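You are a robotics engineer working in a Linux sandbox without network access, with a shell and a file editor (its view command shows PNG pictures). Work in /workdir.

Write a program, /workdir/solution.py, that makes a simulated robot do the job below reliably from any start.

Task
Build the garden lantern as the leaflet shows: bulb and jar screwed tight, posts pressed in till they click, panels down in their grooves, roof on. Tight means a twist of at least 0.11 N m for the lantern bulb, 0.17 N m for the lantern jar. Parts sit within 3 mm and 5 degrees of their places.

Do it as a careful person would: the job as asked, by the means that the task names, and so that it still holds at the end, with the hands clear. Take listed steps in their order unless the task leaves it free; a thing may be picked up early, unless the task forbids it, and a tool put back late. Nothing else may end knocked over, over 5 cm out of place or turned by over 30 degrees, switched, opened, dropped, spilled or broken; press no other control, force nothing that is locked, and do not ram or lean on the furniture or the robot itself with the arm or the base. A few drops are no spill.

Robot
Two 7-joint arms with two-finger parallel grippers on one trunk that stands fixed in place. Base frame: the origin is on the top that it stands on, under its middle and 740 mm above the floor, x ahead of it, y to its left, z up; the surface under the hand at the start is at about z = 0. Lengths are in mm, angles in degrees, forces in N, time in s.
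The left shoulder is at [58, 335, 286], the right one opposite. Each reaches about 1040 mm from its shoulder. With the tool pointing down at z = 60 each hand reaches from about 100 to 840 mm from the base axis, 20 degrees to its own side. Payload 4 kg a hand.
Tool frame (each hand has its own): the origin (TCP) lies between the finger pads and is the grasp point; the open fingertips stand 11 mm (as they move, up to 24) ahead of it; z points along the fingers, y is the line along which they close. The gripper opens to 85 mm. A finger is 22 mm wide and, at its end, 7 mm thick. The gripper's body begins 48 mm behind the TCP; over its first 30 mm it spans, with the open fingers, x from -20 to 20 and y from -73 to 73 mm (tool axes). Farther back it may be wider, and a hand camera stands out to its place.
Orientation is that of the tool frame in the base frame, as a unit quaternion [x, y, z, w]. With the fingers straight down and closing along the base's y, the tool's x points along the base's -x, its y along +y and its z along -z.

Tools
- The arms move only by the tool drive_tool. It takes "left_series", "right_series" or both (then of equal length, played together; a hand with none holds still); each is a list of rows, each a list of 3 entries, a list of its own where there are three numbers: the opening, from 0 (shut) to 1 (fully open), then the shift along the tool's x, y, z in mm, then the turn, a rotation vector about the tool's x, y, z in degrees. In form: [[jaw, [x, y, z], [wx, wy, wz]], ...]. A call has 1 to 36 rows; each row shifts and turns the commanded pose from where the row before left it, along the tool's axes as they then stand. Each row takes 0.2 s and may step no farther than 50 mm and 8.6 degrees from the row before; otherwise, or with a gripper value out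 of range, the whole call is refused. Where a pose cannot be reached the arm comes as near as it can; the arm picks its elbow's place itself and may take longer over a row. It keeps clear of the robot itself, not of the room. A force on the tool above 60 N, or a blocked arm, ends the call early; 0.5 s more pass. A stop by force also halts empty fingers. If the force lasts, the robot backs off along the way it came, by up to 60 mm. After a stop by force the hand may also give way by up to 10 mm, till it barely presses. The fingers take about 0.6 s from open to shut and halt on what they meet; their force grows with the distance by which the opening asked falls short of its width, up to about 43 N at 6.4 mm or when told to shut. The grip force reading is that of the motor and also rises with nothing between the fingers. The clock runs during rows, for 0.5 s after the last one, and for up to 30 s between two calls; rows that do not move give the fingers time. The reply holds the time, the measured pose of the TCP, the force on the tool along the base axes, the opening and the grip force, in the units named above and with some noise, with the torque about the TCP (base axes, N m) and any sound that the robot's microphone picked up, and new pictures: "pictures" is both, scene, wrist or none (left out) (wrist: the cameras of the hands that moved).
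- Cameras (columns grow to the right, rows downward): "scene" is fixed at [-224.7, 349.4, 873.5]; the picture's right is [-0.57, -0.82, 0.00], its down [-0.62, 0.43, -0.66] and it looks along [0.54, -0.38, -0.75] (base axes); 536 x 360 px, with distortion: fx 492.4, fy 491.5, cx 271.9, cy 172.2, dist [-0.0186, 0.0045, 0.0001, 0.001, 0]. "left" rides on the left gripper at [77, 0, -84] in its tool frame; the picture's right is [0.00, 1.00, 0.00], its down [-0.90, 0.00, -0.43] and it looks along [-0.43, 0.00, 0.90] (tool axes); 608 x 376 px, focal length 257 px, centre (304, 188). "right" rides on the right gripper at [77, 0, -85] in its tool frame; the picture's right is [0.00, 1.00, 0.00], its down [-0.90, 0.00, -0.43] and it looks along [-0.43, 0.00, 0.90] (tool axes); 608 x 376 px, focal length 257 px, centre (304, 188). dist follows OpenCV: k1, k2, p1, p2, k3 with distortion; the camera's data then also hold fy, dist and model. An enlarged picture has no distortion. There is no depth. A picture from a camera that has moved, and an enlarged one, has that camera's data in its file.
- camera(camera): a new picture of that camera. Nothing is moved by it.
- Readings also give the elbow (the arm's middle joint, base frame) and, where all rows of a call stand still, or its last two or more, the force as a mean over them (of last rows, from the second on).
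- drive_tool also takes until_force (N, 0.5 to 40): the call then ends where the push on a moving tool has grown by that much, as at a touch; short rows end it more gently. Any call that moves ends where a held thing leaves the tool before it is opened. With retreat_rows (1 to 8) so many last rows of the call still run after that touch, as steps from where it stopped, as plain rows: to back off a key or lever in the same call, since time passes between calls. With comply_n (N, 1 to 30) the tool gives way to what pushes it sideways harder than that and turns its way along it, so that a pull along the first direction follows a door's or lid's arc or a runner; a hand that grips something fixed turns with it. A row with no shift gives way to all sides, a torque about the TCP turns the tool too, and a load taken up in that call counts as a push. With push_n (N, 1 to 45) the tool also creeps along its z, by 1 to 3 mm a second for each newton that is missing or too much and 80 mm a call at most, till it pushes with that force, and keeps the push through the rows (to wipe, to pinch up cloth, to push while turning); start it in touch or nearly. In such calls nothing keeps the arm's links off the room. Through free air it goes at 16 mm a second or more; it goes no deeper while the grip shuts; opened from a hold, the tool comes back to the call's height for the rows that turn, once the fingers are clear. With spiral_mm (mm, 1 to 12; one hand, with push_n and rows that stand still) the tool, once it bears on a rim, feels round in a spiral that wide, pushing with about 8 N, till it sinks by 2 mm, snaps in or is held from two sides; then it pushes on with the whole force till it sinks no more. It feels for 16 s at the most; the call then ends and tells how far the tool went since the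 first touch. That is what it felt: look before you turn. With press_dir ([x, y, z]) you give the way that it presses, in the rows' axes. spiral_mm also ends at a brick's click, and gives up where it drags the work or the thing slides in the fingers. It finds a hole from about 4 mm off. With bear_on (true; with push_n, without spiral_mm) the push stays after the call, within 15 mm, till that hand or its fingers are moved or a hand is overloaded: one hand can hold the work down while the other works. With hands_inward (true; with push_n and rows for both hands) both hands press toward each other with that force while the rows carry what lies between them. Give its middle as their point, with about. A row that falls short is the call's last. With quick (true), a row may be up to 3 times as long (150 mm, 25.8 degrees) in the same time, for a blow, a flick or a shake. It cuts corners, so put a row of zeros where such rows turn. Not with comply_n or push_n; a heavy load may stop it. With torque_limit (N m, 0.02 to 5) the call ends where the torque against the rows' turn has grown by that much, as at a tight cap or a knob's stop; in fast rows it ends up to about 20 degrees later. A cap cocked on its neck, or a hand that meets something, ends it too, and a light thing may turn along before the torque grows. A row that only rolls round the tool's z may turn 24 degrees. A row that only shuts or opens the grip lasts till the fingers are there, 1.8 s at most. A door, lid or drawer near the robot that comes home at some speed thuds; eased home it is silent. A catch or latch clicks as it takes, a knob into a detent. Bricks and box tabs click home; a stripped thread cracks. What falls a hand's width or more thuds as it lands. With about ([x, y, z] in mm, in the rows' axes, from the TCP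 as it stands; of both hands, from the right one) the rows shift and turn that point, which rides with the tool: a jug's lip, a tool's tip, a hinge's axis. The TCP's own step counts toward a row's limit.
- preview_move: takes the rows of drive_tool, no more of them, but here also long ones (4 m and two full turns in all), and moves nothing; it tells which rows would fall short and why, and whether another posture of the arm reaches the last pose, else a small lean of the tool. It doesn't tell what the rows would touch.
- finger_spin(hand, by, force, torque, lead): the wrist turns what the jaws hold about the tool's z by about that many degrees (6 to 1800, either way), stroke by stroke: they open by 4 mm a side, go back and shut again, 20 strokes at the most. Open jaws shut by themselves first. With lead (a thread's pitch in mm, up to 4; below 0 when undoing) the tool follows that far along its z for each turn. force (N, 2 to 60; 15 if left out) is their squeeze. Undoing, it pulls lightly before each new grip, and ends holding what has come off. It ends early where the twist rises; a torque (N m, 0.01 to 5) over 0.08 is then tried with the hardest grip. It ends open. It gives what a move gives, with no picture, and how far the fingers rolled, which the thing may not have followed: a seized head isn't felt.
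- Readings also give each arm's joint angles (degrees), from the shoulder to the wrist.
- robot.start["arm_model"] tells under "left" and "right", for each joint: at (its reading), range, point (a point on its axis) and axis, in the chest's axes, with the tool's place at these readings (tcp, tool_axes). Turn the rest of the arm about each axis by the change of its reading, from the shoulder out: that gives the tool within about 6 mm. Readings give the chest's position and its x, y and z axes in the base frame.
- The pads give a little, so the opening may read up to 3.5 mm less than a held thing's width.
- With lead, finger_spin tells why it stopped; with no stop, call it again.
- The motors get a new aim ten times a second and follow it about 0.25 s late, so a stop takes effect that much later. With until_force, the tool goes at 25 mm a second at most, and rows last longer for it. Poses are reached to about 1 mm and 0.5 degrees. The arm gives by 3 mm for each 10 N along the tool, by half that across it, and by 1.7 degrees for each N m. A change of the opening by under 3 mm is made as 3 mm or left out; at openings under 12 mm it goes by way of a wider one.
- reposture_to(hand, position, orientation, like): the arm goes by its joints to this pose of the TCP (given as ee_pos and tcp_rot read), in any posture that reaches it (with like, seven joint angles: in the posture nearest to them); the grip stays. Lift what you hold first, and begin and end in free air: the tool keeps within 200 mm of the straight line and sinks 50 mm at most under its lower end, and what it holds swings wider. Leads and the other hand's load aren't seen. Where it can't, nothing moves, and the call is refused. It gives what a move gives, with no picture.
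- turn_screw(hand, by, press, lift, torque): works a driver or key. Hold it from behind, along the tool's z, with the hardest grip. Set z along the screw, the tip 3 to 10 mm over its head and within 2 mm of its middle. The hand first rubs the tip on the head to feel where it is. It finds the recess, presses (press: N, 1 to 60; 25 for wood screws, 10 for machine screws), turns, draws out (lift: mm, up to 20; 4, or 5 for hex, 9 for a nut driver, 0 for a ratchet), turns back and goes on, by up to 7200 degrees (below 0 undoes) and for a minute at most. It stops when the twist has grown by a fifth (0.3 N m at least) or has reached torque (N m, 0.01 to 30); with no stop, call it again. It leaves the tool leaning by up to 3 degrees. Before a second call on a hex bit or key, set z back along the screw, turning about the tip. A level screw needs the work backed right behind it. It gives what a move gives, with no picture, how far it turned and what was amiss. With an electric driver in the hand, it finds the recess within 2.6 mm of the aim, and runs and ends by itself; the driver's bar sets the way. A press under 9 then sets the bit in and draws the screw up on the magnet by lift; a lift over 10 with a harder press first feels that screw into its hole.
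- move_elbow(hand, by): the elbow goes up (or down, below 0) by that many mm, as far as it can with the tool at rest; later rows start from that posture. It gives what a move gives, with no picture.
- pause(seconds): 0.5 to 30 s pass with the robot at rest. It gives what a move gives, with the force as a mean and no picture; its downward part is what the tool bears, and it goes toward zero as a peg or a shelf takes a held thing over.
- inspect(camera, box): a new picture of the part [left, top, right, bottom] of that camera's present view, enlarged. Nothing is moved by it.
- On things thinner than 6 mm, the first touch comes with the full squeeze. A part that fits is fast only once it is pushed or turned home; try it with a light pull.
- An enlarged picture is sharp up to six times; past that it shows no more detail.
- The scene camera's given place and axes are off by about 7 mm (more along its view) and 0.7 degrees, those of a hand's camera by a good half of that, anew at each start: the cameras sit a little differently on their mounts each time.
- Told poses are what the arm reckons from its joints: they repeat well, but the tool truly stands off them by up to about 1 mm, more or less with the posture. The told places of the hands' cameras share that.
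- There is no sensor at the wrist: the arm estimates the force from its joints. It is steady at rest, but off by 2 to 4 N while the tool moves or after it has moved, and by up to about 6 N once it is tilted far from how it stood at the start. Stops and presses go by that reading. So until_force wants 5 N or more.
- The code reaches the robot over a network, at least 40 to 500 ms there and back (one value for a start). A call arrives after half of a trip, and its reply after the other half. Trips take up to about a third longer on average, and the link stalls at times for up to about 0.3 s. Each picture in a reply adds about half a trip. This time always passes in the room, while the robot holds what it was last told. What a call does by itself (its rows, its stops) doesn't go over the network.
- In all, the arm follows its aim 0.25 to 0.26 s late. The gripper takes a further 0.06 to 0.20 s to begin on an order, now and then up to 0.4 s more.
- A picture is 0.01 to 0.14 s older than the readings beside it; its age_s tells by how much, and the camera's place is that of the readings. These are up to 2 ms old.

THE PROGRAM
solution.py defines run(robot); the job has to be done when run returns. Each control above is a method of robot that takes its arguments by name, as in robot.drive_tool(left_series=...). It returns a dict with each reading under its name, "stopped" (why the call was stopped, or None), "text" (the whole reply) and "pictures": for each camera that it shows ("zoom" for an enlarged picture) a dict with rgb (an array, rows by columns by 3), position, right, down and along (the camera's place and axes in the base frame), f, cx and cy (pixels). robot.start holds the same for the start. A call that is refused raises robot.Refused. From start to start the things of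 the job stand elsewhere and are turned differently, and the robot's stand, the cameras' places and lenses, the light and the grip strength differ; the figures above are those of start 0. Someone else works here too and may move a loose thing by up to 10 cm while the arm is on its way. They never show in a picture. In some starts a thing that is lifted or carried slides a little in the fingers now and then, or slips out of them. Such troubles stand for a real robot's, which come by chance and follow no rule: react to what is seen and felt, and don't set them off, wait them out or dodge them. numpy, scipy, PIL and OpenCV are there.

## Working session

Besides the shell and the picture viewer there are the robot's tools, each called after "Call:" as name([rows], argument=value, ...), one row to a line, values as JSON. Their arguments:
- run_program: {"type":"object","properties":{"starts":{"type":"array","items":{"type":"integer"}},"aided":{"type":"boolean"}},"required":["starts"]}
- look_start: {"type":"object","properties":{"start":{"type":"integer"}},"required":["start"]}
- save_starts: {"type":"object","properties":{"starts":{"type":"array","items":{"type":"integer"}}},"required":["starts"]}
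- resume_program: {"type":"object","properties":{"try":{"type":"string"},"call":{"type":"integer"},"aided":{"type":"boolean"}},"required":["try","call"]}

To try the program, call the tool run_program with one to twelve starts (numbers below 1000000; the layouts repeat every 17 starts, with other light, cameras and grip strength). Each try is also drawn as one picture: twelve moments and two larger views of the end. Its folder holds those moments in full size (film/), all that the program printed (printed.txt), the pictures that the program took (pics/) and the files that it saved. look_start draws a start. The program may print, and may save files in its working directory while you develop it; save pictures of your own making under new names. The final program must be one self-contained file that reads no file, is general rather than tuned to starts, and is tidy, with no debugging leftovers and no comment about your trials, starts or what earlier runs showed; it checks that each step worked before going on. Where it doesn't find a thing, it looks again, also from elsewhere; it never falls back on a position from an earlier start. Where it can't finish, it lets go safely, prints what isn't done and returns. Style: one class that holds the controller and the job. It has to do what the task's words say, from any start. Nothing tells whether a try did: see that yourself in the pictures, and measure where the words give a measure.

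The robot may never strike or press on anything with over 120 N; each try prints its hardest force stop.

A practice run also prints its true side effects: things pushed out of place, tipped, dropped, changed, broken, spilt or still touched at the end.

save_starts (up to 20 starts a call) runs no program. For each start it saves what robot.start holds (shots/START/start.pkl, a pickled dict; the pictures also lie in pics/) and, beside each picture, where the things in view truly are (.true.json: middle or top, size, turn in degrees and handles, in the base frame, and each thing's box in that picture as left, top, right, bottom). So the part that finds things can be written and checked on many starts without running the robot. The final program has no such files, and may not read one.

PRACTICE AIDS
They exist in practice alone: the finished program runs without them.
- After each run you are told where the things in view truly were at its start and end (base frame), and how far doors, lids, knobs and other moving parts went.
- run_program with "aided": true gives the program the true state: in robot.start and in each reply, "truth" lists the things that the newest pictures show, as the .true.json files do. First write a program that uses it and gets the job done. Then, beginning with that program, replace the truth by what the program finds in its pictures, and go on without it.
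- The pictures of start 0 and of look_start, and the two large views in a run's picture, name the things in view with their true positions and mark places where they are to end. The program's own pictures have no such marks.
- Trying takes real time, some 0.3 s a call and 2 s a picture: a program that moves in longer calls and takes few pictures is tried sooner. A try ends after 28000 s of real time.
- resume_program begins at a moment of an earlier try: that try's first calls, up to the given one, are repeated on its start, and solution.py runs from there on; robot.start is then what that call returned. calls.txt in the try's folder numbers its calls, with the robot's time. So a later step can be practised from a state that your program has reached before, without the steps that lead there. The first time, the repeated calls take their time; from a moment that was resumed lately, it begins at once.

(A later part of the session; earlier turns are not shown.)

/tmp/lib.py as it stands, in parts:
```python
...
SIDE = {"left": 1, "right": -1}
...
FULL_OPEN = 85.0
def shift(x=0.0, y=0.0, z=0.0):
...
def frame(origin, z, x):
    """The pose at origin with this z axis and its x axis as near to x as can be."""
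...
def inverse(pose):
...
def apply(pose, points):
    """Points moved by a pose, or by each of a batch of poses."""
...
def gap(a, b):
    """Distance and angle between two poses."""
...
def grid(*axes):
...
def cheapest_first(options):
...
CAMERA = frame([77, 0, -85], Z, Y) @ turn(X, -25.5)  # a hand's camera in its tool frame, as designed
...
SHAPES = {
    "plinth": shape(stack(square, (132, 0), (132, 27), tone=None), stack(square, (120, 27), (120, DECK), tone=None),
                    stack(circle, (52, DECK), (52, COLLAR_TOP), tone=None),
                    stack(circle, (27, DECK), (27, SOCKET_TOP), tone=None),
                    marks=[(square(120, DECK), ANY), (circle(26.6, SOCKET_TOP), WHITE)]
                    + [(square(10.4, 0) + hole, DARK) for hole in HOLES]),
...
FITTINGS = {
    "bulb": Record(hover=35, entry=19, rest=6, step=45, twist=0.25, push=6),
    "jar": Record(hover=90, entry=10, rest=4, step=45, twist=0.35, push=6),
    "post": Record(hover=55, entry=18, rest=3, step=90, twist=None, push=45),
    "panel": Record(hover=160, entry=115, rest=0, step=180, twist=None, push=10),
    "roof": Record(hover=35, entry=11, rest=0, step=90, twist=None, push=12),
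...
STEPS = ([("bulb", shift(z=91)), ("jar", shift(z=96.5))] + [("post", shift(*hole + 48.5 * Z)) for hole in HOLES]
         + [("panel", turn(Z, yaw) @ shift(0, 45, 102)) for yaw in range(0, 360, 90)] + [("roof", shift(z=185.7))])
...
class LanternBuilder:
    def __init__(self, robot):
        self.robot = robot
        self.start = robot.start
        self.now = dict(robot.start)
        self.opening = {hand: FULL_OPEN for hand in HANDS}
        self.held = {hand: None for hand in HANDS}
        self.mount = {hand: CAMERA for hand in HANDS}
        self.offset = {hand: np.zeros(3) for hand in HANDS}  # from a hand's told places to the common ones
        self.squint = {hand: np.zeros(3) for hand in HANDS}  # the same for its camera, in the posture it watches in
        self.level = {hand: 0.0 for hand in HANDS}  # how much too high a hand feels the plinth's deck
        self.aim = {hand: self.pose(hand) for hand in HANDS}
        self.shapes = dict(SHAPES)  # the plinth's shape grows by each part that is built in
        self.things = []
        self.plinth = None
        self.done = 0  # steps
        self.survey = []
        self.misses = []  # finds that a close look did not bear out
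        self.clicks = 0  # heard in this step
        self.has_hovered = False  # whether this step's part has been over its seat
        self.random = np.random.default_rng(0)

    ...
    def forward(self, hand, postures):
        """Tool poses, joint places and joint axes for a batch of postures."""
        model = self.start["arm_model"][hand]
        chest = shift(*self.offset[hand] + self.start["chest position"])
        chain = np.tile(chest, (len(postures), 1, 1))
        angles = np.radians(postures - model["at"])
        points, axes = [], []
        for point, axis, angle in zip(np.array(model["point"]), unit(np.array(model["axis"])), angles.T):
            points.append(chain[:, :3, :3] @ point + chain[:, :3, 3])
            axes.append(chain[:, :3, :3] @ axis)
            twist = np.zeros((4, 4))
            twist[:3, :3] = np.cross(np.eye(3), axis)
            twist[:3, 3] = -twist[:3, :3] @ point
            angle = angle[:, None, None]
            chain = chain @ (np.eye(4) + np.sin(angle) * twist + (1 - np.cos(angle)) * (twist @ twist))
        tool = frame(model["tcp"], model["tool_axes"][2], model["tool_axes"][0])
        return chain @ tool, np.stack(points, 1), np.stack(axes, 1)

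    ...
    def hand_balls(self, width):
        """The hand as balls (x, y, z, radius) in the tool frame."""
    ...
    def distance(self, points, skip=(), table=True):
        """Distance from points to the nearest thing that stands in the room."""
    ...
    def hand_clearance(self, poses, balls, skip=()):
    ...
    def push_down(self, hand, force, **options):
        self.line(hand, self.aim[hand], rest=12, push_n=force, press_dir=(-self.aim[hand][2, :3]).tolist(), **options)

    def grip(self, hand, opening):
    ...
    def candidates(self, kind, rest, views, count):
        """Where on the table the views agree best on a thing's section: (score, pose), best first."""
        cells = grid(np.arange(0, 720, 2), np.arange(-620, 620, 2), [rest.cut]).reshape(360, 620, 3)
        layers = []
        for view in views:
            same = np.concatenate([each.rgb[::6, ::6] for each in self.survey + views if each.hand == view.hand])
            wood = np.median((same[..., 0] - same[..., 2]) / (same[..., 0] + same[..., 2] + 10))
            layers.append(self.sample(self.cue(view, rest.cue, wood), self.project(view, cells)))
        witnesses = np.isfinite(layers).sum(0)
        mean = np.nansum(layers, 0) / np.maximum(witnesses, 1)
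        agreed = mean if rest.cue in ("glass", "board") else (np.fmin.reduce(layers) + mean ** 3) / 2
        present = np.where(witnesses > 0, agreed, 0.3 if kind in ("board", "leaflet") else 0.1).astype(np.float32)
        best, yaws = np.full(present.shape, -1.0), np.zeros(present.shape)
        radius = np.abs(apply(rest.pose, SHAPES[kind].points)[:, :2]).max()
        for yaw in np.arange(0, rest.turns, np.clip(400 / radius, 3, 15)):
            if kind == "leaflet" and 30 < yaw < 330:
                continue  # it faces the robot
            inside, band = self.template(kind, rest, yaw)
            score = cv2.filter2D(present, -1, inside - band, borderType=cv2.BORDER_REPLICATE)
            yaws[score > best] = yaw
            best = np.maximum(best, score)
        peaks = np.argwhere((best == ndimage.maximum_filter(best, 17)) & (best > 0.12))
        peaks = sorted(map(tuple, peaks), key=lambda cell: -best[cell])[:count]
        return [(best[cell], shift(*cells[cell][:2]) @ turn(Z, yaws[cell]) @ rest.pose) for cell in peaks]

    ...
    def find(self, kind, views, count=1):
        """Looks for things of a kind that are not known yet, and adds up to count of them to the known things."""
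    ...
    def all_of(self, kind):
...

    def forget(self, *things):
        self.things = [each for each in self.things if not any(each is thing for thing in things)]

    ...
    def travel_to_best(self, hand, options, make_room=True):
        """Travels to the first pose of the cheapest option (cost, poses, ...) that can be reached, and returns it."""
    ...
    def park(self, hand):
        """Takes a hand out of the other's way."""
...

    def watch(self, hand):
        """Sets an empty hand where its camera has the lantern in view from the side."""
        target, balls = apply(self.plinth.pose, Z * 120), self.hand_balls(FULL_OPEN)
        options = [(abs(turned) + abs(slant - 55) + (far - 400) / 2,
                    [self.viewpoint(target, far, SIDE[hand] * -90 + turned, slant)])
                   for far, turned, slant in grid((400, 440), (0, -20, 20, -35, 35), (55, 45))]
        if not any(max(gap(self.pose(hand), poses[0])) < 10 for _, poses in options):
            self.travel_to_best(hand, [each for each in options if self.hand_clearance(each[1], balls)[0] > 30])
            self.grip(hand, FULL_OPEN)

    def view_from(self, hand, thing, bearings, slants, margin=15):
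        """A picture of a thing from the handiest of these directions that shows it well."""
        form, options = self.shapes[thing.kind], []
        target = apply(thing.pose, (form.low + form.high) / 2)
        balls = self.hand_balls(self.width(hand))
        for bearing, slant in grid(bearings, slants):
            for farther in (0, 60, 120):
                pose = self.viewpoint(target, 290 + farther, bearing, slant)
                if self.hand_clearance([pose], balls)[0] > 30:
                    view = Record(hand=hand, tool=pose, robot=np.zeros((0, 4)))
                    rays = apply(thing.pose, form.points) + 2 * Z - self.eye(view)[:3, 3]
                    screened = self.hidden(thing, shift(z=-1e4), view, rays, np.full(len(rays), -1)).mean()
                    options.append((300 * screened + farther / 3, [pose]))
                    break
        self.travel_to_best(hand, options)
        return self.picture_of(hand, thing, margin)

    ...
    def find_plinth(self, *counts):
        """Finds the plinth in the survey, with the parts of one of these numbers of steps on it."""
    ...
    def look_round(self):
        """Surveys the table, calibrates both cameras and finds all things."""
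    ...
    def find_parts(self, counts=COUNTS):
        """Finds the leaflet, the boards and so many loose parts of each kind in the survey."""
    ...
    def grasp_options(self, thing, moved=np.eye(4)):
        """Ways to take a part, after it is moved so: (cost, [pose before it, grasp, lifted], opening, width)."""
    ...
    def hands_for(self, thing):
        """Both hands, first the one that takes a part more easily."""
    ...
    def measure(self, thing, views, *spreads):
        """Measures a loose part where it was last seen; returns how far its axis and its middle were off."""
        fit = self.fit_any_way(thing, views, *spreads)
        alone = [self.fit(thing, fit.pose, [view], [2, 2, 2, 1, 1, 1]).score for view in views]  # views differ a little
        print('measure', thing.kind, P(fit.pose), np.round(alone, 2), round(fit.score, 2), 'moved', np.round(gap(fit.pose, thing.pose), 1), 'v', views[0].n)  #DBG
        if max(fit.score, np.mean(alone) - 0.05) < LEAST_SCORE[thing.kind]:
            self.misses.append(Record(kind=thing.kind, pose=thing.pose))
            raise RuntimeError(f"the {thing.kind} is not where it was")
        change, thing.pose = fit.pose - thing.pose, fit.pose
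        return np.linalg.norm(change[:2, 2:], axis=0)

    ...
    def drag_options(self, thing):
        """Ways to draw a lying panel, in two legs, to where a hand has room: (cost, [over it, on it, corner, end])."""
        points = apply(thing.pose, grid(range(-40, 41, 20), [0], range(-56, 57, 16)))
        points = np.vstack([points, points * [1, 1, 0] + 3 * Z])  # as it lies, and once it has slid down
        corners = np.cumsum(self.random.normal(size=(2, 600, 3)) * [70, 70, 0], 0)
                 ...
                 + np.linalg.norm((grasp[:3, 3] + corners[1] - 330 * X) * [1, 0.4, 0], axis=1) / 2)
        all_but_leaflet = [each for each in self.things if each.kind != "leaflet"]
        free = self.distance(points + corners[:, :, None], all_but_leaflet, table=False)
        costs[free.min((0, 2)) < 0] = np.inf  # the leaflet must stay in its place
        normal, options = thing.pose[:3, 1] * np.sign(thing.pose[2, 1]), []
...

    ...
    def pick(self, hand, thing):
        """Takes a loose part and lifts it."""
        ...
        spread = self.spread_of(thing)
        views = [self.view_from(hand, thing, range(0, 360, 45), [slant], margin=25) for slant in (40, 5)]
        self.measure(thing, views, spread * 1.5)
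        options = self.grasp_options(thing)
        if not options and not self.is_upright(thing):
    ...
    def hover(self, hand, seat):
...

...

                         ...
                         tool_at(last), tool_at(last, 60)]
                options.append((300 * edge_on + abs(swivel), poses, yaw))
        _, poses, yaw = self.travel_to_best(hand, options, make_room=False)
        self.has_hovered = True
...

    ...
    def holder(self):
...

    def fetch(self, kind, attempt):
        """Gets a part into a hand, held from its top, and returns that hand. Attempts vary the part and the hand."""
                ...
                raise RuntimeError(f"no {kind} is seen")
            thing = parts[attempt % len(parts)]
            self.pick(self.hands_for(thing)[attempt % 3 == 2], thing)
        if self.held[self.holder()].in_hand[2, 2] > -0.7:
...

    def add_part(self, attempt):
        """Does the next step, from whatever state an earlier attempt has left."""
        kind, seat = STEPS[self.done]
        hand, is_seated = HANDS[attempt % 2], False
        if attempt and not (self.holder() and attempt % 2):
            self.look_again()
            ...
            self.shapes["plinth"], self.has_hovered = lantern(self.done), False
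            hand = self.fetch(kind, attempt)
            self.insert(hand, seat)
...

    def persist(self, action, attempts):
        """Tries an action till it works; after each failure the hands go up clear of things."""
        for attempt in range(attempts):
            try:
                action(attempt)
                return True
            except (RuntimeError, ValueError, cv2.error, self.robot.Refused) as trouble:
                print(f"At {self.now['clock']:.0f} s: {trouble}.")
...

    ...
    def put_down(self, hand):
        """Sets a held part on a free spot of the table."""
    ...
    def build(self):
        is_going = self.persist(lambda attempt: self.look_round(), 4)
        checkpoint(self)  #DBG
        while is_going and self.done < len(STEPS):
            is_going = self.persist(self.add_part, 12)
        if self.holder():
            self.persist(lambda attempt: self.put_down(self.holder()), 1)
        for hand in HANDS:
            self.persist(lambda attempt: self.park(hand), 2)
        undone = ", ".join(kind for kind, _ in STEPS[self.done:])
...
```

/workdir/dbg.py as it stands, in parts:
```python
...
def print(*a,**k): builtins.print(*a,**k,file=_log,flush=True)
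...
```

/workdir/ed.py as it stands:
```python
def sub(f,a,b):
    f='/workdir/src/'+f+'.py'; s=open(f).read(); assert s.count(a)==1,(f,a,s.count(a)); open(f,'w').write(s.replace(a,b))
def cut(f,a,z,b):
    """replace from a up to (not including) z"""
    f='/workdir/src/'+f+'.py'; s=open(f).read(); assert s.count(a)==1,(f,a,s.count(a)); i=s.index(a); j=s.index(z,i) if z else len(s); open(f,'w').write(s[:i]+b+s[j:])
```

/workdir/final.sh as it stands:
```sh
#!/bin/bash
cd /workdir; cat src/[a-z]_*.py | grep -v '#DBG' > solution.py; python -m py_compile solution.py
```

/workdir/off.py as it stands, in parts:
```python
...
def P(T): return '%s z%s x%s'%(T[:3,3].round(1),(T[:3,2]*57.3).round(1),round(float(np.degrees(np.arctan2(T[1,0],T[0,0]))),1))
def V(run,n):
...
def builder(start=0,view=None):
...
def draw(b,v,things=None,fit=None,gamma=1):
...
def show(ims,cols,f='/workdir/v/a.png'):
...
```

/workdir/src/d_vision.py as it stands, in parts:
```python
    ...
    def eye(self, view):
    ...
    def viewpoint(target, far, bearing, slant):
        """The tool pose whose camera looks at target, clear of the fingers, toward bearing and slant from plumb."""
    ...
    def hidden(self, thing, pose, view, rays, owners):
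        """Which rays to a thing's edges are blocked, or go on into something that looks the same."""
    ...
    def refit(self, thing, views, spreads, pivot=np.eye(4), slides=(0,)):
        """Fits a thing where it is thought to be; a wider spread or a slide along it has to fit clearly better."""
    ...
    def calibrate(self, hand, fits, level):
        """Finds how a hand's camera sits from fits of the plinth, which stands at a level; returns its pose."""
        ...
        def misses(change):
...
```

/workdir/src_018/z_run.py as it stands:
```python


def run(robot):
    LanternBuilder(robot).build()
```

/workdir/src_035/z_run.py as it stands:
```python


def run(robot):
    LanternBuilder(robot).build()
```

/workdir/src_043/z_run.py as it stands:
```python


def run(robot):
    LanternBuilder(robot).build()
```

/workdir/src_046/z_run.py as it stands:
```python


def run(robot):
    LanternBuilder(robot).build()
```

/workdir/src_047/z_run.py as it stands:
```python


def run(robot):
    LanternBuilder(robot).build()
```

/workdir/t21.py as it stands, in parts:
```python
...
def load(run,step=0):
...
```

View /workdir/v/a.png

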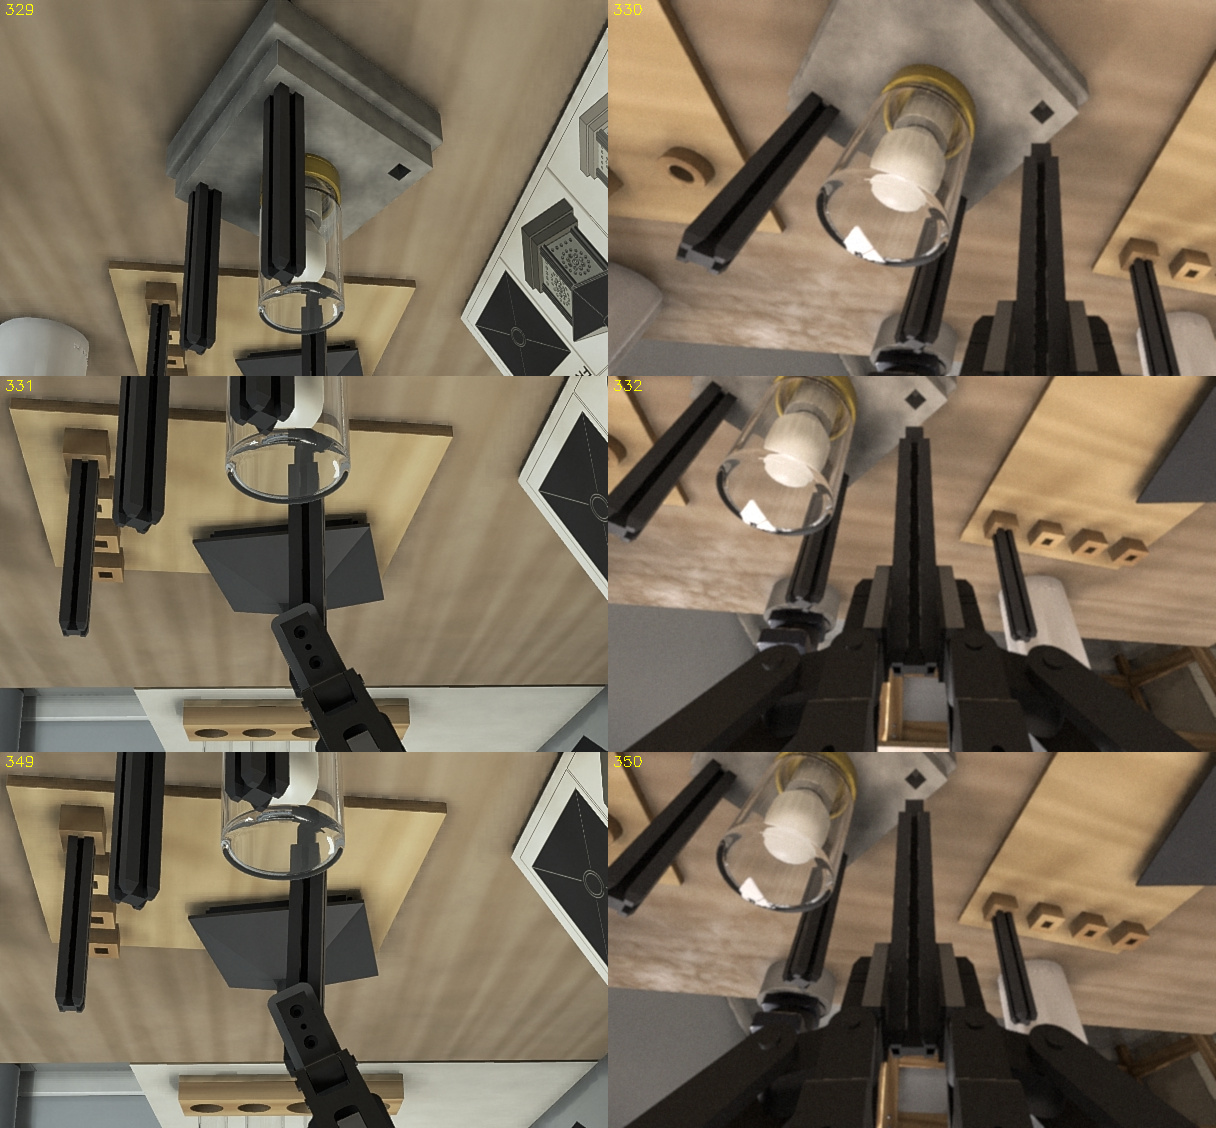

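```bash
cd /workdir && grep -c "has not clicked" runs/04*/log.txt runs/04*/printed.txt | grep -v ":0"; grep -h "^pressed it" runs/04[4-8]*/log.txt | grep -E " 4[0-9]\.?[0-9 ]*\]" | awk '{print $(NF-1)}' | sort | uniq -c; awk '$2>770 && $2<1560 {printf "%s:%d%s ",$1,$2,substr($4,1,1)}' runs/047_start134/calls.txt; echo; ls runs/047_start134/pics | grep png | awk -F_ '$1>350 && $1<900{printf "%s ",$1}'
```

```text
      1 0
     87 1
340:772d 341:774d 342:777d 343:778i 344:781r 345:782r 346:783d 347:785d 348:787d 349:791d 350:791i 351:793d 352:793i 353:796r 354:797d 355:797i 356:800r 357:801d 358:802i 359:804d 360:804i 361:806d 362:809r 363:812r 364:815r 365:818r 366:821r 367:822d 368:822i 369:824d 370:825i 371:826d 372:827i 373:829r 374:831r 375:834r 376:835d 377:835i 378:838d 379:838i 380:853r 381:856r 382:857d 383:859d 384:859i 385:861r 386:864r 387:865d 388:865i 389:866d 390:867d 391:873d 392:876d 393:876i 394:878r 395:880d 396:880i 397:882r 398:883d 399:883i 400:886r 401:888d 402:888i 403:890d 404:890i 405:892d 406:895r 407:898r 408:899d 409:899i 410:901d 411:902i 412:903d 413:904i 414:907r 415:910r 416:911d 417:911i 418:913d 419:913i 420:930r 421:932r 422:933d 423:934d 424:934i 425:940d 426:940i 427:946d 428:950d 429:950i 430:953d 431:953i 432:955d 433:956d 434:958d 435:961d 436:962d 437:966d 438:972d 439:973d 440:973i 441:976d 442:978d 443:978i 444:978i 445:978i 446:979i 447:980d 448:983d 449:984d 450:985d 451:988d 452:989d 453:992d 454:992i 455:992i 456:994d 457:995d 458:1000d 459:1004d 460:1006d 461:1006i 462:1009r 463:1011r 464:1013r 465:1014d 466:1014i 467:1016d 468:1017d 469:1021d 470:1022r 471:1024r 472:1025r 473:1028r 474:1030r 475:1031d 476:1031i 477:1034r 478:1035d 479:1035i 480:1037r 481:1038d 482:1039i 483:1042r 484:1043d 485:1043i 486:1045d 487:1045i 488:1047d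 489:1050r 490:1053r 491:1056r 492:1059r 493:1062r 494:1063d 495:1063i 496:1066d 497:1066i 498:1068d 499:1068i 500:1071r 501:1073r 502:1075d 503:1075i 504:1077d 505:1077i 506:1092d 507:1094d 508:1094i 509:1097d 510:1097i 511:1098d 512:1100d 513:1104d 514:1108d 515:1108i 516:1110d 517:1111i 518:1113r 519:1115d 520:1115i 521:1117r 522:1120r 523:1121d 524:1121i 525:1123d 526:1123i 527:1125d 528:1128r 529:1131r 530:1132d 531:1132i 532:1134d 533:1134i 534:1136d 535:1136i 536:1138r 537:1141r 538:1143r 539:1144d 540:1145i 541:1146d 542:1147i 543:1160r 544:1163r 545:1164d 546:1165d 547:1165i 548:1170d 549:1170i 550:1173r 551:1176r 552:1179r 553:1181r 554:1183d 555:1183i 556:1185r 557:1188r 558:1189d 559:1191d 560:1192d 561:1193d 562:1196r 563:1199r 564:1201r 565:1203d 566:1203i 567:1205r 568:1206d 569:1206i 570:1209r 571:1210d 572:1210i 573:1213r 574:1214d 575:1215i 576:1217d 577:1217i 578:1219d 579:1221r 580:1224r 581:1225d 582:1225i 583:1228d 584:1228i 585:1230d 586:1230i 587:1233r 588:1235r 589:1237d 590:1237i 591:1239d 592:1239i 593:1254d 594:1256d 595:1256i 596:1258d 597:1259i 598:1260d 599:1262d 600:1266d 601:1270d 602:1270i 603:1272d 604:1272i 605:1274r 606:1276d 607:1276i 608:1278r 609:1280r 610:1281d 611:1281i 612:1283d 613:1283i 614:1286d 615:1289d 616:1289i 617:1291d 618:1291i 619:1293d 620:1293i 621:1296d 622:1296i 623:1299r 624:1300d 625:1300i 626:1314d 627:1315d 628:1315i 629:1319d 630:1319i 631:1323d 632:1323i 633:1326d 634:1326i 635:1328d 636:1330d 637:1331d 638:1334d 639:1335d 640:1337d 641:1339d 642:1344d 643:1346d 644:1350d 645:1350i 646:1352d 647:1352i 648:1354r 649:1355d 650:1356i 651:1358r 652:1360r 653:1361d 654:1361i 655:1363d 656:1364i 657:1366d 658:1369r 659:1372r 660:1375r 661:1376d 662:1376i 663:1378d 664:1378i 665:1380d 666:1380i 667:1382r 668:1385r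 669:1386d 670:1386i 671:1389d 672:1389i 673:1401r 674:1404r 675:1405d 676:1407d 677:1407i 678:1413d 679:1413i 680:1419d 681:1421d 682:1422d 683:1424d 684:1428d 685:1428i 686:1430d 687:1430i 688:1432r 689:1433d 690:1433i 691:1435r 692:1437r 693:1439d 694:1439i 695:1441d 696:1441i 697:1444d 698:1446r 699:1449r 700:1450d 701:1450i 702:1452d 703:1452i 704:1454d 705:1454i 706:1457r 707:1459r 708:1460d 709:1460i 710:1462d 711:1463i 712:1480d 713:1481d 714:1481i 715:1484d 716:1485i 717:1489d 718:1489i 719:1492d 720:1492i 721:1494d 722:1495d 723:1497d 724:1499d 725:1501d 726:1505d 727:1508d 728:1509d 729:1513r 730:1516r 731:1519r 732:1520d 733:1520i 734:1520i 735:1522d 736:1524d 737:1526d 738:1529d 739:1530d 740:1531d 741:1533d 742:1539d 743:1541d 744:1541i 745:1544r 746:1546r 747:1549r 748:1550d 749:1552d 750:1552i 751:1553i 752:1553i 753:1553i 754:1555d 755:1557d 756:1558d 757:1559d 
355 363 364 365 366 374 375 382 384 386 388 395 403 405 408 411 413 422 424 426 431 433 438 442 448 451 454 457 459 464 466 468 472 475 480 482 485 487 497 500 501 502 503 511 512 518 524 534 537 540 543 545 553 555 558 562 564 567 569 574 576 579 583 585 591 593 595 600 602 607 609 615 627 630 633 636 638 643 645 647 651 653 657 659 664 666 669 673 675 678 680 682 684 687 690 692 695 697 708 710 713 717 719 725 727 729 733 735 741 743 749 751 754 758 760 765 767 769 773 775 779 781 783 785 798 799 809 815 816 817 818 827 828 839 847 850 852 866 869 870 871 872 881 882 890 892 896 
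```

View /workdir/runs/047_start134/film.png

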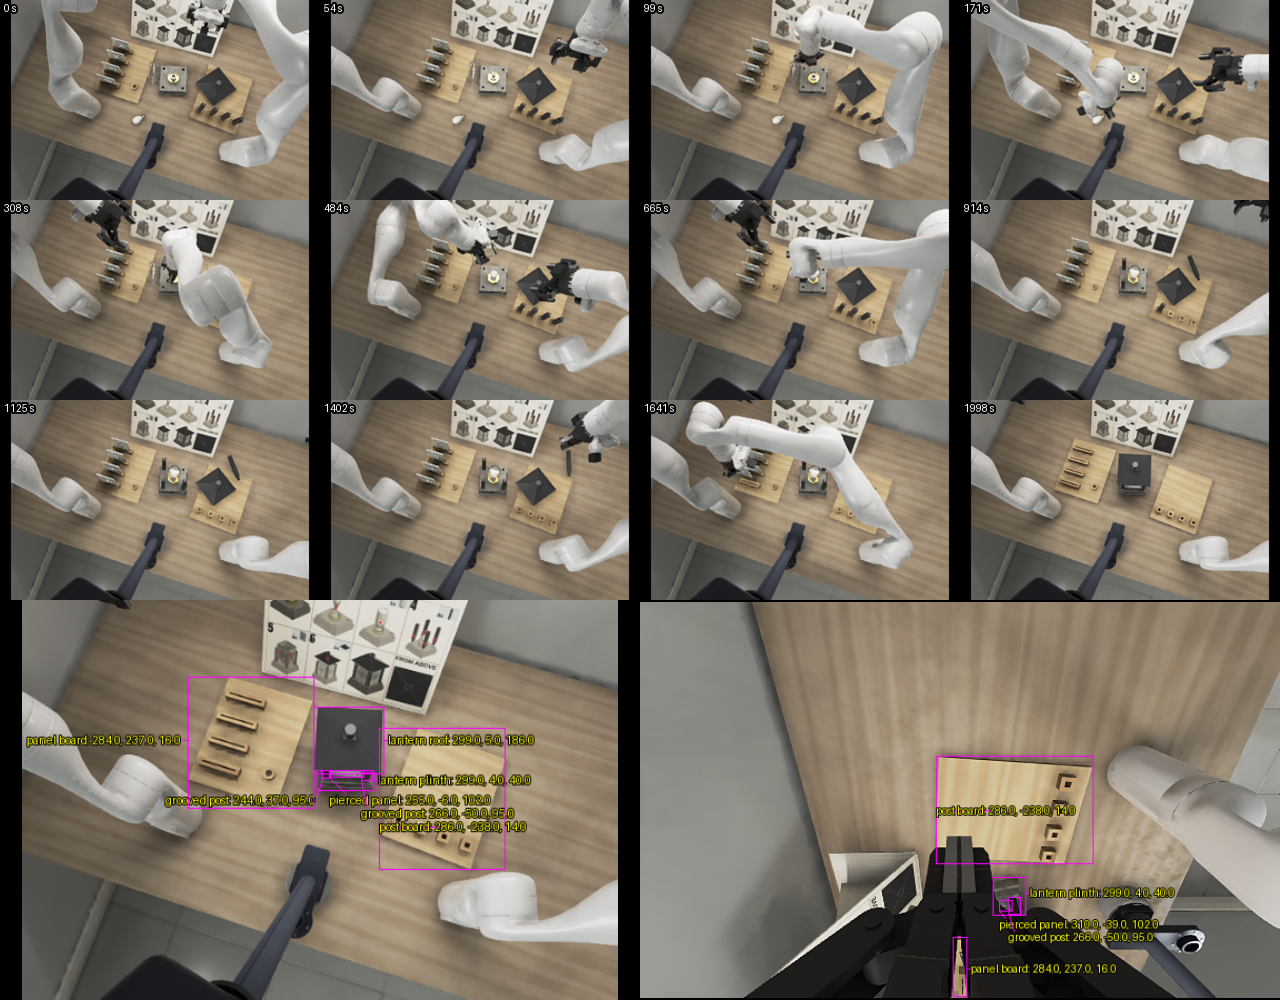

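```bash
cd /workdir && cat > t28.py <<'EOF'
import sys,json,os
exec(open('off.py').read())
run='047_start134'
files=sorted(glob.glob(f'runs/{run}/pics/*_zoom.png'),key=lambda f:int(os.path.basename(f).split('_')[0]))
calls=[l.split() for l in open(f'runs/{run}/calls.txt') if 'inspect' in l]
print(len(files),len(calls))
byc={int(c[0]):f for c,f in zip(calls,files)}
b=builder(134)
def W(c,hand):
    f=byc[c]; j=json.load(open(f[:-3]+'json')); tool=frame(j['position'],j['along'],j['right'])@inverse(CAMERA)
    balls=b.hand_balls(85)
    return Record(n=c,hand=hand,tool=tool,f=j['f'],centre=np.array([j['cx'],j['cy']])-.5,rgb=cv2.GaussianBlur(cv2.imread(f)[...,::-1].astype(np.float32),(0,0),.7),robot=np.c_[apply(tool,balls[:,:3]),balls[:,3]+2])
cs=sorted(byc)
b.survey=[W(c,'left' if i<5 else 'right') for i,c in enumerate(cs[:10])]
b.things=[Record(kind='wall',pose=shift(563,66)),Record(kind='mast',pose=np.eye(4))]+[Record(kind='foot',pose=shift(58,y)) for y in(335,-335)]
b.find('leaflet',b.survey); b.find_plinth(0)
for hand,k in(('right',10),('left',14)):
    vs=[W(c,hand) for c in cs[k:k+4]]
    print(P(b.calibrate(hand,[b.refit(b.plinth,[v],[[p,p,p,.8,.8,2] for p in (4,9,16)]) for v in vs],0)))
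ims=[]
for first,pair in((476,(508,510)),(566,(595,597)),(602,(630,632))):
    k=cs.index(first); b.survey=[W(c,'left' if i<5 else 'right') for i,c in enumerate(cs[k:k+10])]
    b.done=5; b.find_plinth(5); b.find_parts(dict(roof=1,post=1,panel=4,bulb=0,jar=0))
    t=b.all_of('post')[0]; print('options',len(b.grasp_options(t)),b.hands_for(t))
    vs=[W(c,'right') for c in pair]
    ims+=[draw(b,v,[t]) for v in vs]
show(ims,2)
pickle.dump((b.things,b.mount,b.shapes['plinth']),open('s134.pkl','wb'))
EOF
python t28.py | grep -v -E "panel|racks|leaflet"
```

```text
260 260
find plinth [('[296.5   3.7   3. ] z[ 0.1  0.1 57.3] x14.4', (0.76, 0.59), 0)]
cal scores right [0.93, 0.93, 0.93, 0.93]
calib right [ 1.05 -3.52  1.91 -0.5  -0.12  0.17] 0.1 0.2
[298.2   4.7   0. ] z[ 0.  -0.1 57.3] x14.4
cal scores left [0.95, 0.95, 0.93, 0.94]
calib left [ 1.29 -1.16 -2.68  0.31  0.27 -0.12] 0.101 0.31
[299.1   5.5  -0. ] z[-0.1 -0.1 57.3] x14.1
find plinth [('[298.    4.8  -1.3] z[ 0.1  0.1 57.3] x14.6', (0.64, 0.77), 5)]
   plinth [298.    4.8  -1.3] z[ 0.1  0.1 57.3] x14.6 (0.64, 0.77)
   roof [ 327.3 -194.6   43.8] z[-0.3  0.5 57.3] x52.3 (0.47, 0.76)
   board [284.9 237.9  -1.1] z[-0.  -0.2 57.3] x-0.5 (0.74, 0.69)
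   board [ 285.4 -237.9   -0.6] z[ 0.   0.2 57.3] x175.9 (0.61, 0.82)
   stands [ 285.4 -237.9   -0.6] z[ 0.   0.2 57.3] x-4.1 
   post [ 680.6 -404.6   23.4] z[  9.4  53.  -19.7] x89.7 (0.86, 0.94)
options 0 ['right', 'left']
find plinth [('[298.1   4.7  -1. ] z[ 0.1  0.  57.3] x14.7', (0.65, 0.75), 5)]
   plinth [298.1   4.7  -1. ] z[ 0.1  0.  57.3] x14.7 (0.65, 0.75)
   roof [ 327.4 -194.7   44.2] z[-0.1  0.2 57.3] x52.3 (0.47, 0.76)
   board [284.7 237.8  -1.1] z[-0.  -0.1 57.3] x-0.5 (0.74, 0.72)
   board [ 285.4 -237.8   -0.4] z[-0.   0.2 57.3] x175.9 (0.6, 0.82)
   stands [ 285.4 -237.8   -0.4] z[-0.   0.2 57.3] x-4.1 
   post [ 680.3 -389.9   23.1] z[  9.7  52.3 -21.4] x110.1 (0.87, 0.9)
options 0 ['right', 'left']
find plinth [('[298.1   4.8  -0.9] z[ 0.1 -0.  57.3] x14.7', (0.64, 0.79), 5)]
   plinth [298.1   4.8  -0.9] z[ 0.1 -0.  57.3] x14.7 (0.64, 0.79)
   roof [ 327.3 -194.6   44.2] z[-0.   0.3 57.3] x52.3 (0.51, 0.74)
   board [284.8 237.9  -1.2] z[-0.1 -0.1 57.3] x-0.6 (0.73, 0.7)
   board [ 285.3 -237.7   -0.6] z[ 0.   0.1 57.3] x175.9 (0.6, 0.84)
   stands [ 285.3 -237.7   -0.6] z[ 0.   0.1 57.3] x-4.1 
   post [ 445.7 -257.3   14.5] z[48.1 30.7 -5.7] x-0.7 (0.7, 0.9)
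options 6 ['right', 'left']
```

View /workdir/v/a.png

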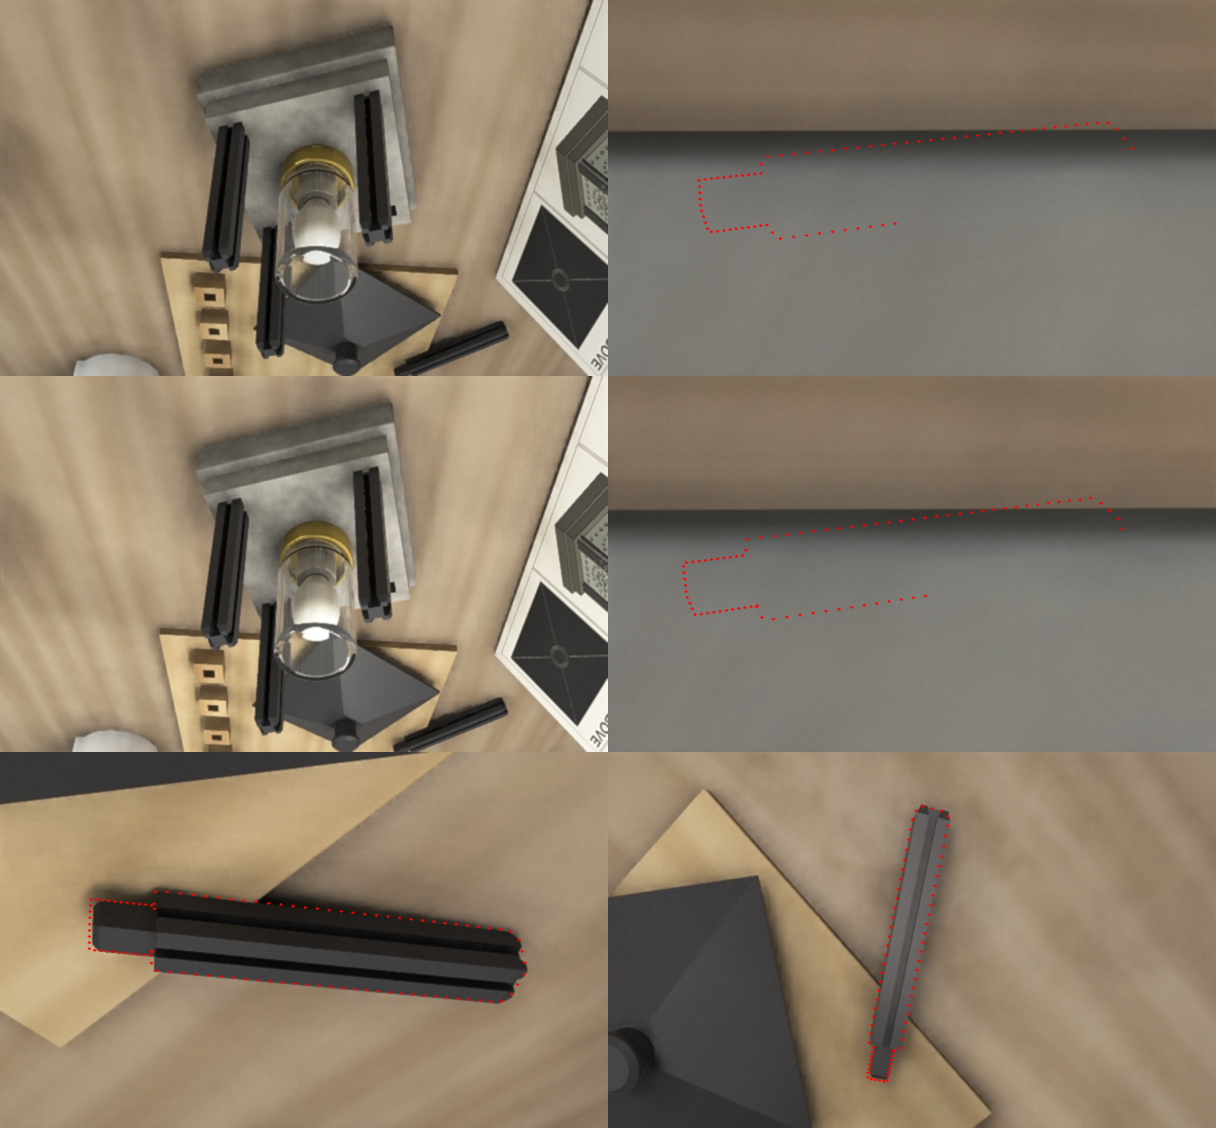

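```bash
cd /workdir && diff -rq src src_047; python - <<'EOF'
from ed import *
# finds at the wall
sub('e_find','''        peaks = np.argwhere((best == ndimage.maximum_filter(best, 17)) & (best > 0.12))
''','''        in_the_open = self.distance(cells, self.all_but("wall"), table=False) > 25  # a wall's foot looks like a post
        peaks = np.argwhere((best == ndimage.maximum_filter(best, 17)) & (best > 0.12) & in_the_open)
''')
sub('e_find','''    def forget(self, *things):''','''    def all_but(self, kind):
        return [thing for thing in self.things if thing.kind != kind]

    def forget(self, *things):''')
sub('g_grasp','''        all_but_leaflet = [each for each in self.things if each.kind != "leaflet"]
        free = self.distance(points + corners[:, :, None], all_but_leaflet, table=False)
''','''        free = self.distance(points + corners[:, :, None], self.all_but("leaflet"), table=False)
''')
# misses
sub('g_grasp','''            self.misses.append(Record(kind=thing.kind, pose=thing.pose))
''','')
sub('g_grasp','''        views = [self.view_from(hand, thing, range(0, 360, 45), [slant], margin=25) for slant in (40, 5)]
        self.measure(thing, views, spread * 1.5)
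''','''        self.misses.append(Record(kind=thing.kind, pose=thing.pose))  # till the close look bears it out
        views = [self.view_from(hand, thing, range(0, 360, 45), [slant], margin=25) for slant in (40, 5)]
        self.measure(thing, views, spread * 1.5)
        self.misses.pop()
''')
# viewpoints
cut('f_look','    def watch(self, hand):','    def view_from(','''    def screened(self, hand, pose, thing, points):
        """The share of these points of a thing that a hand's camera would not make out from a tool pose."""
        view = Record(hand=hand, tool=pose, robot=np.zeros((0, 4)))
        rays = apply(thing.pose, points) + 2 * Z - self.eye(view)[:3, 3]
        return self.hidden(thing, shift(z=-1e4), view, rays, np.full(len(rays), -1)).mean()

    def watch(self, hand):
        """Sets an empty hand where it sees the lantern, and the next part over it, from the side. Attempts vary it."""
        kind, seat = STEPS[self.done]
        part = Record(kind=kind, pose=shift(z=FITTINGS[kind].hover) @ self.plinth.pose @ seat)
        turns, options = (0, 35, -35, 20, -20), []
        for far, turned, slant in grid((400, 440), turns, (55, 45)):
            pose = self.viewpoint(apply(self.plinth.pose, Z * 120), far, SIDE[hand] * -90 + turned, slant)
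            if self.hand_clearance([pose], self.hand_balls(FULL_OPEN))[0] > 30:
                cost = abs(turned - turns[self.attempt % len(turns)]) + abs(slant - 55) + (far - 400) / 2
                options.append((cost + 100 * self.screened(hand, pose, part, SHAPES[kind].balls[:, :3]), [pose]))
        least = min((cost for cost, _ in options), default=0)
        if not any(cost < least + 15 and max(gap(self.pose(hand), poses[0])) < 10 for cost, poses in options):
            self.travel_to_best(hand, options)
            self.grip(hand, FULL_OPEN)

''')
cut('f_look','                    view = Record(hand=hand, tool=pose, robot=np.zeros((0, 4)))\n                    rays','                    break','''                    options.append((300 * self.screened(hand, pose, thing, form.points) + farther / 3, [pose]))
''')
sub('c_arm','''        self.done = 0  # steps
''','''        self.done = 0  # steps
        self.attempt = 0  # how often the present step has failed
''')
sub('h_job','''                options.append((300 * edge_on + abs(swivel), poses, yaw))
''','''                variety = self.random.uniform(0, 120) * (self.attempt > 1)
                options.append((300 * edge_on + abs(swivel) + variety, poses, yaw))
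''')
sub('h_job','def fetch(self, kind, attempt):','def fetch(self, kind):')
sub('h_job','''            thing = parts[attempt % len(parts)]
            self.pick(self.hands_for(thing)[attempt % 3 == 2], thing)''','''            thing = parts[self.attempt % len(parts)]
            self.pick(self.hands_for(thing)[self.attempt % 3 == 2], thing)''')
sub('h_job','def add_part(self, attempt):','def add_part(self):')
sub('h_job','''HANDS[attempt % 2], False
        if attempt and not (self.holder() and attempt % 2):''','''HANDS[self.attempt % 2], False
        if self.attempt and not (self.holder() and self.attempt % 2):''')
sub('h_job','self.fetch(kind, attempt)','self.fetch(kind)')
sub('h_job','''    def persist(self, action, attempts):''','''    def persist(self, attempts, action, *arguments):''')
sub('h_job','''        for attempt in range(attempts):
            try:
                action(attempt)
''','''        for attempt in range(attempts):
            self.attempt = attempt
            try:
                action(*arguments)
''')
sub('h_job','self.persist(lambda attempt: self.look_round(), 4)','self.persist(4, self.look_round)')
sub('h_job','self.persist(self.add_part, 12)','self.persist(12, self.add_part)')
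sub('h_job','self.persist(lambda attempt: self.put_down(self.holder()), 1)','self.persist(1, self.put_down, self.holder())')
sub('h_job','self.persist(lambda attempt: self.park(hand), 2)','self.persist(2, self.park, hand)')
sub('c_arm','rest=12, push_n=force','rest=18, push_n=force')
EOF
grep -n "attempt" src/*.py | cut -c1-150
cat > t29.py <<'EOF'
"""Which side viewpoint is chosen for each step, and how screened the part is from it."""
import sys,re,os,builtins
exec(open('off.py').read())
for d in ['runs/048_start130']+sorted(glob.glob('runs/046_start*')):
    run=d[5:]; st=int(run.split('start')[1]); L=open(d+'/log.txt').read().split('\n'); done=0; out=[]; last=-1
    for i,l in enumerate(L):
        if l.startswith('DONE'): done+=1
        if l.startswith('pick') and done!=last and done>1 and L[i+1].startswith('locate'):
            last=done; v=V(run,int(L[i+1].split(' v ')[1]))
            b=builder(st,v); b.plinth=[t for t in b.things if t.kind=='plinth'][0]; b.done=done
            kind,seat=STEPS[done]; part=Record(kind=kind,pose=shift(z=FITTINGS[kind].hover)@b.plinth.pose@seat)
            def ttb(hand,options):
                c,(p,)=cheapest_first(options)[0]; s=lambda p:b.screened(hand,p,part,SHAPES[kind].balls[:,:3])
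                out.append('%s%s%+d(%.1f>%.1f)'%(kind[:2],hand[0].upper(),round(np.degrees(np.arctan2(p[1,2],p[0,2]))+90*SIDE[hand]),s(v.tool),s(p)))
            b.travel_to_best=ttb; b.grip=lambda *a:0; b.watch(v.hand)
    print(run[-3:],' '.join(out))
EOF
time python t29.py
```

```text
src/c_arm.py:19:        self.attempt = 0  # how often the present step has failed
src/f_look.py:42:                cost = abs(turned - turns[self.attempt % len(turns)]) + abs(slant - 55) + (far - 400) / 2
src/h_job.py:21:                variety = self.random.uniform(0, 120) * (self.attempt > 1)
src/h_job.py:154:            thing = parts[self.attempt % len(parts)]
src/h_job.py:155:            self.pick(self.hands_for(thing)[self.attempt % 3 == 2], thing)
src/h_job.py:161:        """Does the next step, from whatever state an earlier attempt has left."""
src/h_job.py:163:        hand, is_seated = HANDS[self.attempt % 2], False
src/h_job.py:164:        if self.attempt and not (self.holder() and self.attempt % 2):
src/h_job.py:184:    def persist(self, attempts, action, *arguments):
src/h_job.py:186:        for attempt in range(attempts):
src/h_job.py:187:            self.attempt = attempt
130 poL+0(0.1>0.0) poL+0(0.0>0.0) poL-20(0.8>0.1) poL+0(0.0>0.0) paR+0(0.0>0.0) paR+0(0.0>0.0) paR+0(0.0>0.0) paR+0(0.0>0.0) roL+0(0.0>0.0)
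108 poL+0(0.0>0.0) poL+0(0.0>0.0) poL+0(0.3>0.3) poL+0(0.1>0.0) paR+0(0.0>0.0) paR+0(0.0>0.0) paR+0(0.0>0.0) paR+0(0.0>0.0) roL+0(0.1>0.1)
113 poL+0(0.1>0.0) poL+0(0.0>0.0) poL-20(0.8>0.1) poL+0(0.0>0.0) paR+0(0.0>0.0) paR+0(0.0>0.0) paR+0(0.0>0.0) paR+0(0.0>0.0) roL+0(0.0>0.0)
115 poL+0(0.1>0.0) poL+0(0.1>0.0) poL+35(0.7>0.0) poL+0(0.0>0.0) paR+0(0.0>0.0) paR+0(0.0>0.0) paR+0(0.0>0.0) paR+0(0.0>0.0) roL+0(0.1>0.1)
116 poL+0(0.0>0.0) poL+0(0.1>0.0) poL+20(0.4>0.2) poL+20(0.4>0.0) paL+0(0.0>0.0) paR+0(0.0>0.0) paR+0(0.0>0.0) paR+0(0.0>0.0) roL+0(0.4>0.2)
117 poL+20(0.2>0.0) poL+0(0.2>0.0) poL+0(0.1>0.1) poL+20(0.4>0.0) paL+0(0.0>0.0) paR+0(0.0>0.0) paR+0(0.0>0.0) paR+0(0.0>0.0) roL+0(0.3>0.2)
118 poL+20(0.4>0.0) poL+0(0.0>0.0) poL+0(0.0>0.0) poL-20(0.4>0.0) paR+0(0.0>0.0) paR+0(0.0>0.0) paR+0(0.0>0.0) paR+0(0.0>0.0) roL+0(0.1>0.1)
119 poL+0(0.2>0.0) poL+0(0.0>0.0) poL+0(0.0>0.0) poL+20(0.6>0.0) paR+0(0.0>0.0) paR+0(0.0>0.0) paR+0(0.0>0.0) paR+0(0.0>0.0) roL+0(0.0>0.0)
120 poL+0(0.0>0.0) poL+0(0.1>0.0) poL-20(0.4>0.1) poL+0(0.1>0.0) paR+0(0.0>0.0) paR+0(0.0>0.0) paR+0(0.0>0.0) paR+0(0.0>0.0) roL+0(0.2>0.1)
121 poL+0(0.0>0.0) poL+0(0.0>0.0) poL+0(0.2>0.2) poL-35(0.7>0.0) paL+0(0.0>0.0) paR+0(0.0>0.0) paR+0(0.0>0.0) paR+0(0.0>0.0) roL+0(0.1>0.1)
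122 poL+0(0.2>0.0) poL+0(0.1>0.0) poL+0(0.3>0.3) poL+0(0.1>0.0) paR+0(0.0>0.0) paR+0(0.0>0.0) paR+0(0.0>0.0) paR+0(0.0>0.0) roL+0(0.0>0.0)
123 poL+0(0.0>0.0) poL+0(0.0>0.0) poL-20(0.4>0.0) poL+20(0.4>0.0) paR+0(0.0>0.0) paR+0(0.0>0.0) paR+0(0.0>0.0) paR+0(0.0>0.0) roL+0(0.2>0.1)
124 poL+0(0.2>0.0) poL+0(0.0>0.0) poL-20(0.4>0.1) poL+0(0.0>0.0) paR+0(0.0>0.0) paR+0(0.0>0.0) paR+0(0.0>0.0) paR+0(0.0>0.0) roL+0(0.1>0.1)
real	0m6.213s
user	0m5.834s
sys	0m0.238s
```

```bash
cd /workdir && python - <<'EOF'
from ed import *
sub('f_look','cost + 100 * self.screened','cost + 150 * self.screened')
EOF
python t28.py | grep -E "post|options|leaflet"; ./final.sh; awk 'length>120' solution.py; ./build.sh dbg.py src/z_run.py
```

```text
   leaflet [562.9  66.3   3.3] z[ 0.3 -0.2 57.3] x1.3 (0.58, 0.81)
   post [ 445.9 -257.4   14.1] z[48.1 30.6 -5.7] x6.9 (0.75, 0.9)
options 6 ['right', 'left']
   leaflet [562.9  66.3   3.5] z[ 0.4 -0.1 57.3] x1.3 (0.58, 0.82)
   post [ 445.9 -257.2   14.6] z[48.1 30.7 -5.7] x1.1 (0.7, 0.88)
options 6 ['right', 'left']
   leaflet [562.9  66.2   3.5] z[ 0.2 -0.1 57.3] x1.3 (0.77, 0.83)
   post [ 445.7 -257.3   14.5] z[48.1 30.7 -5.7] x-0.7 (0.7, 0.9)
options 6 ['right', 'left']
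```

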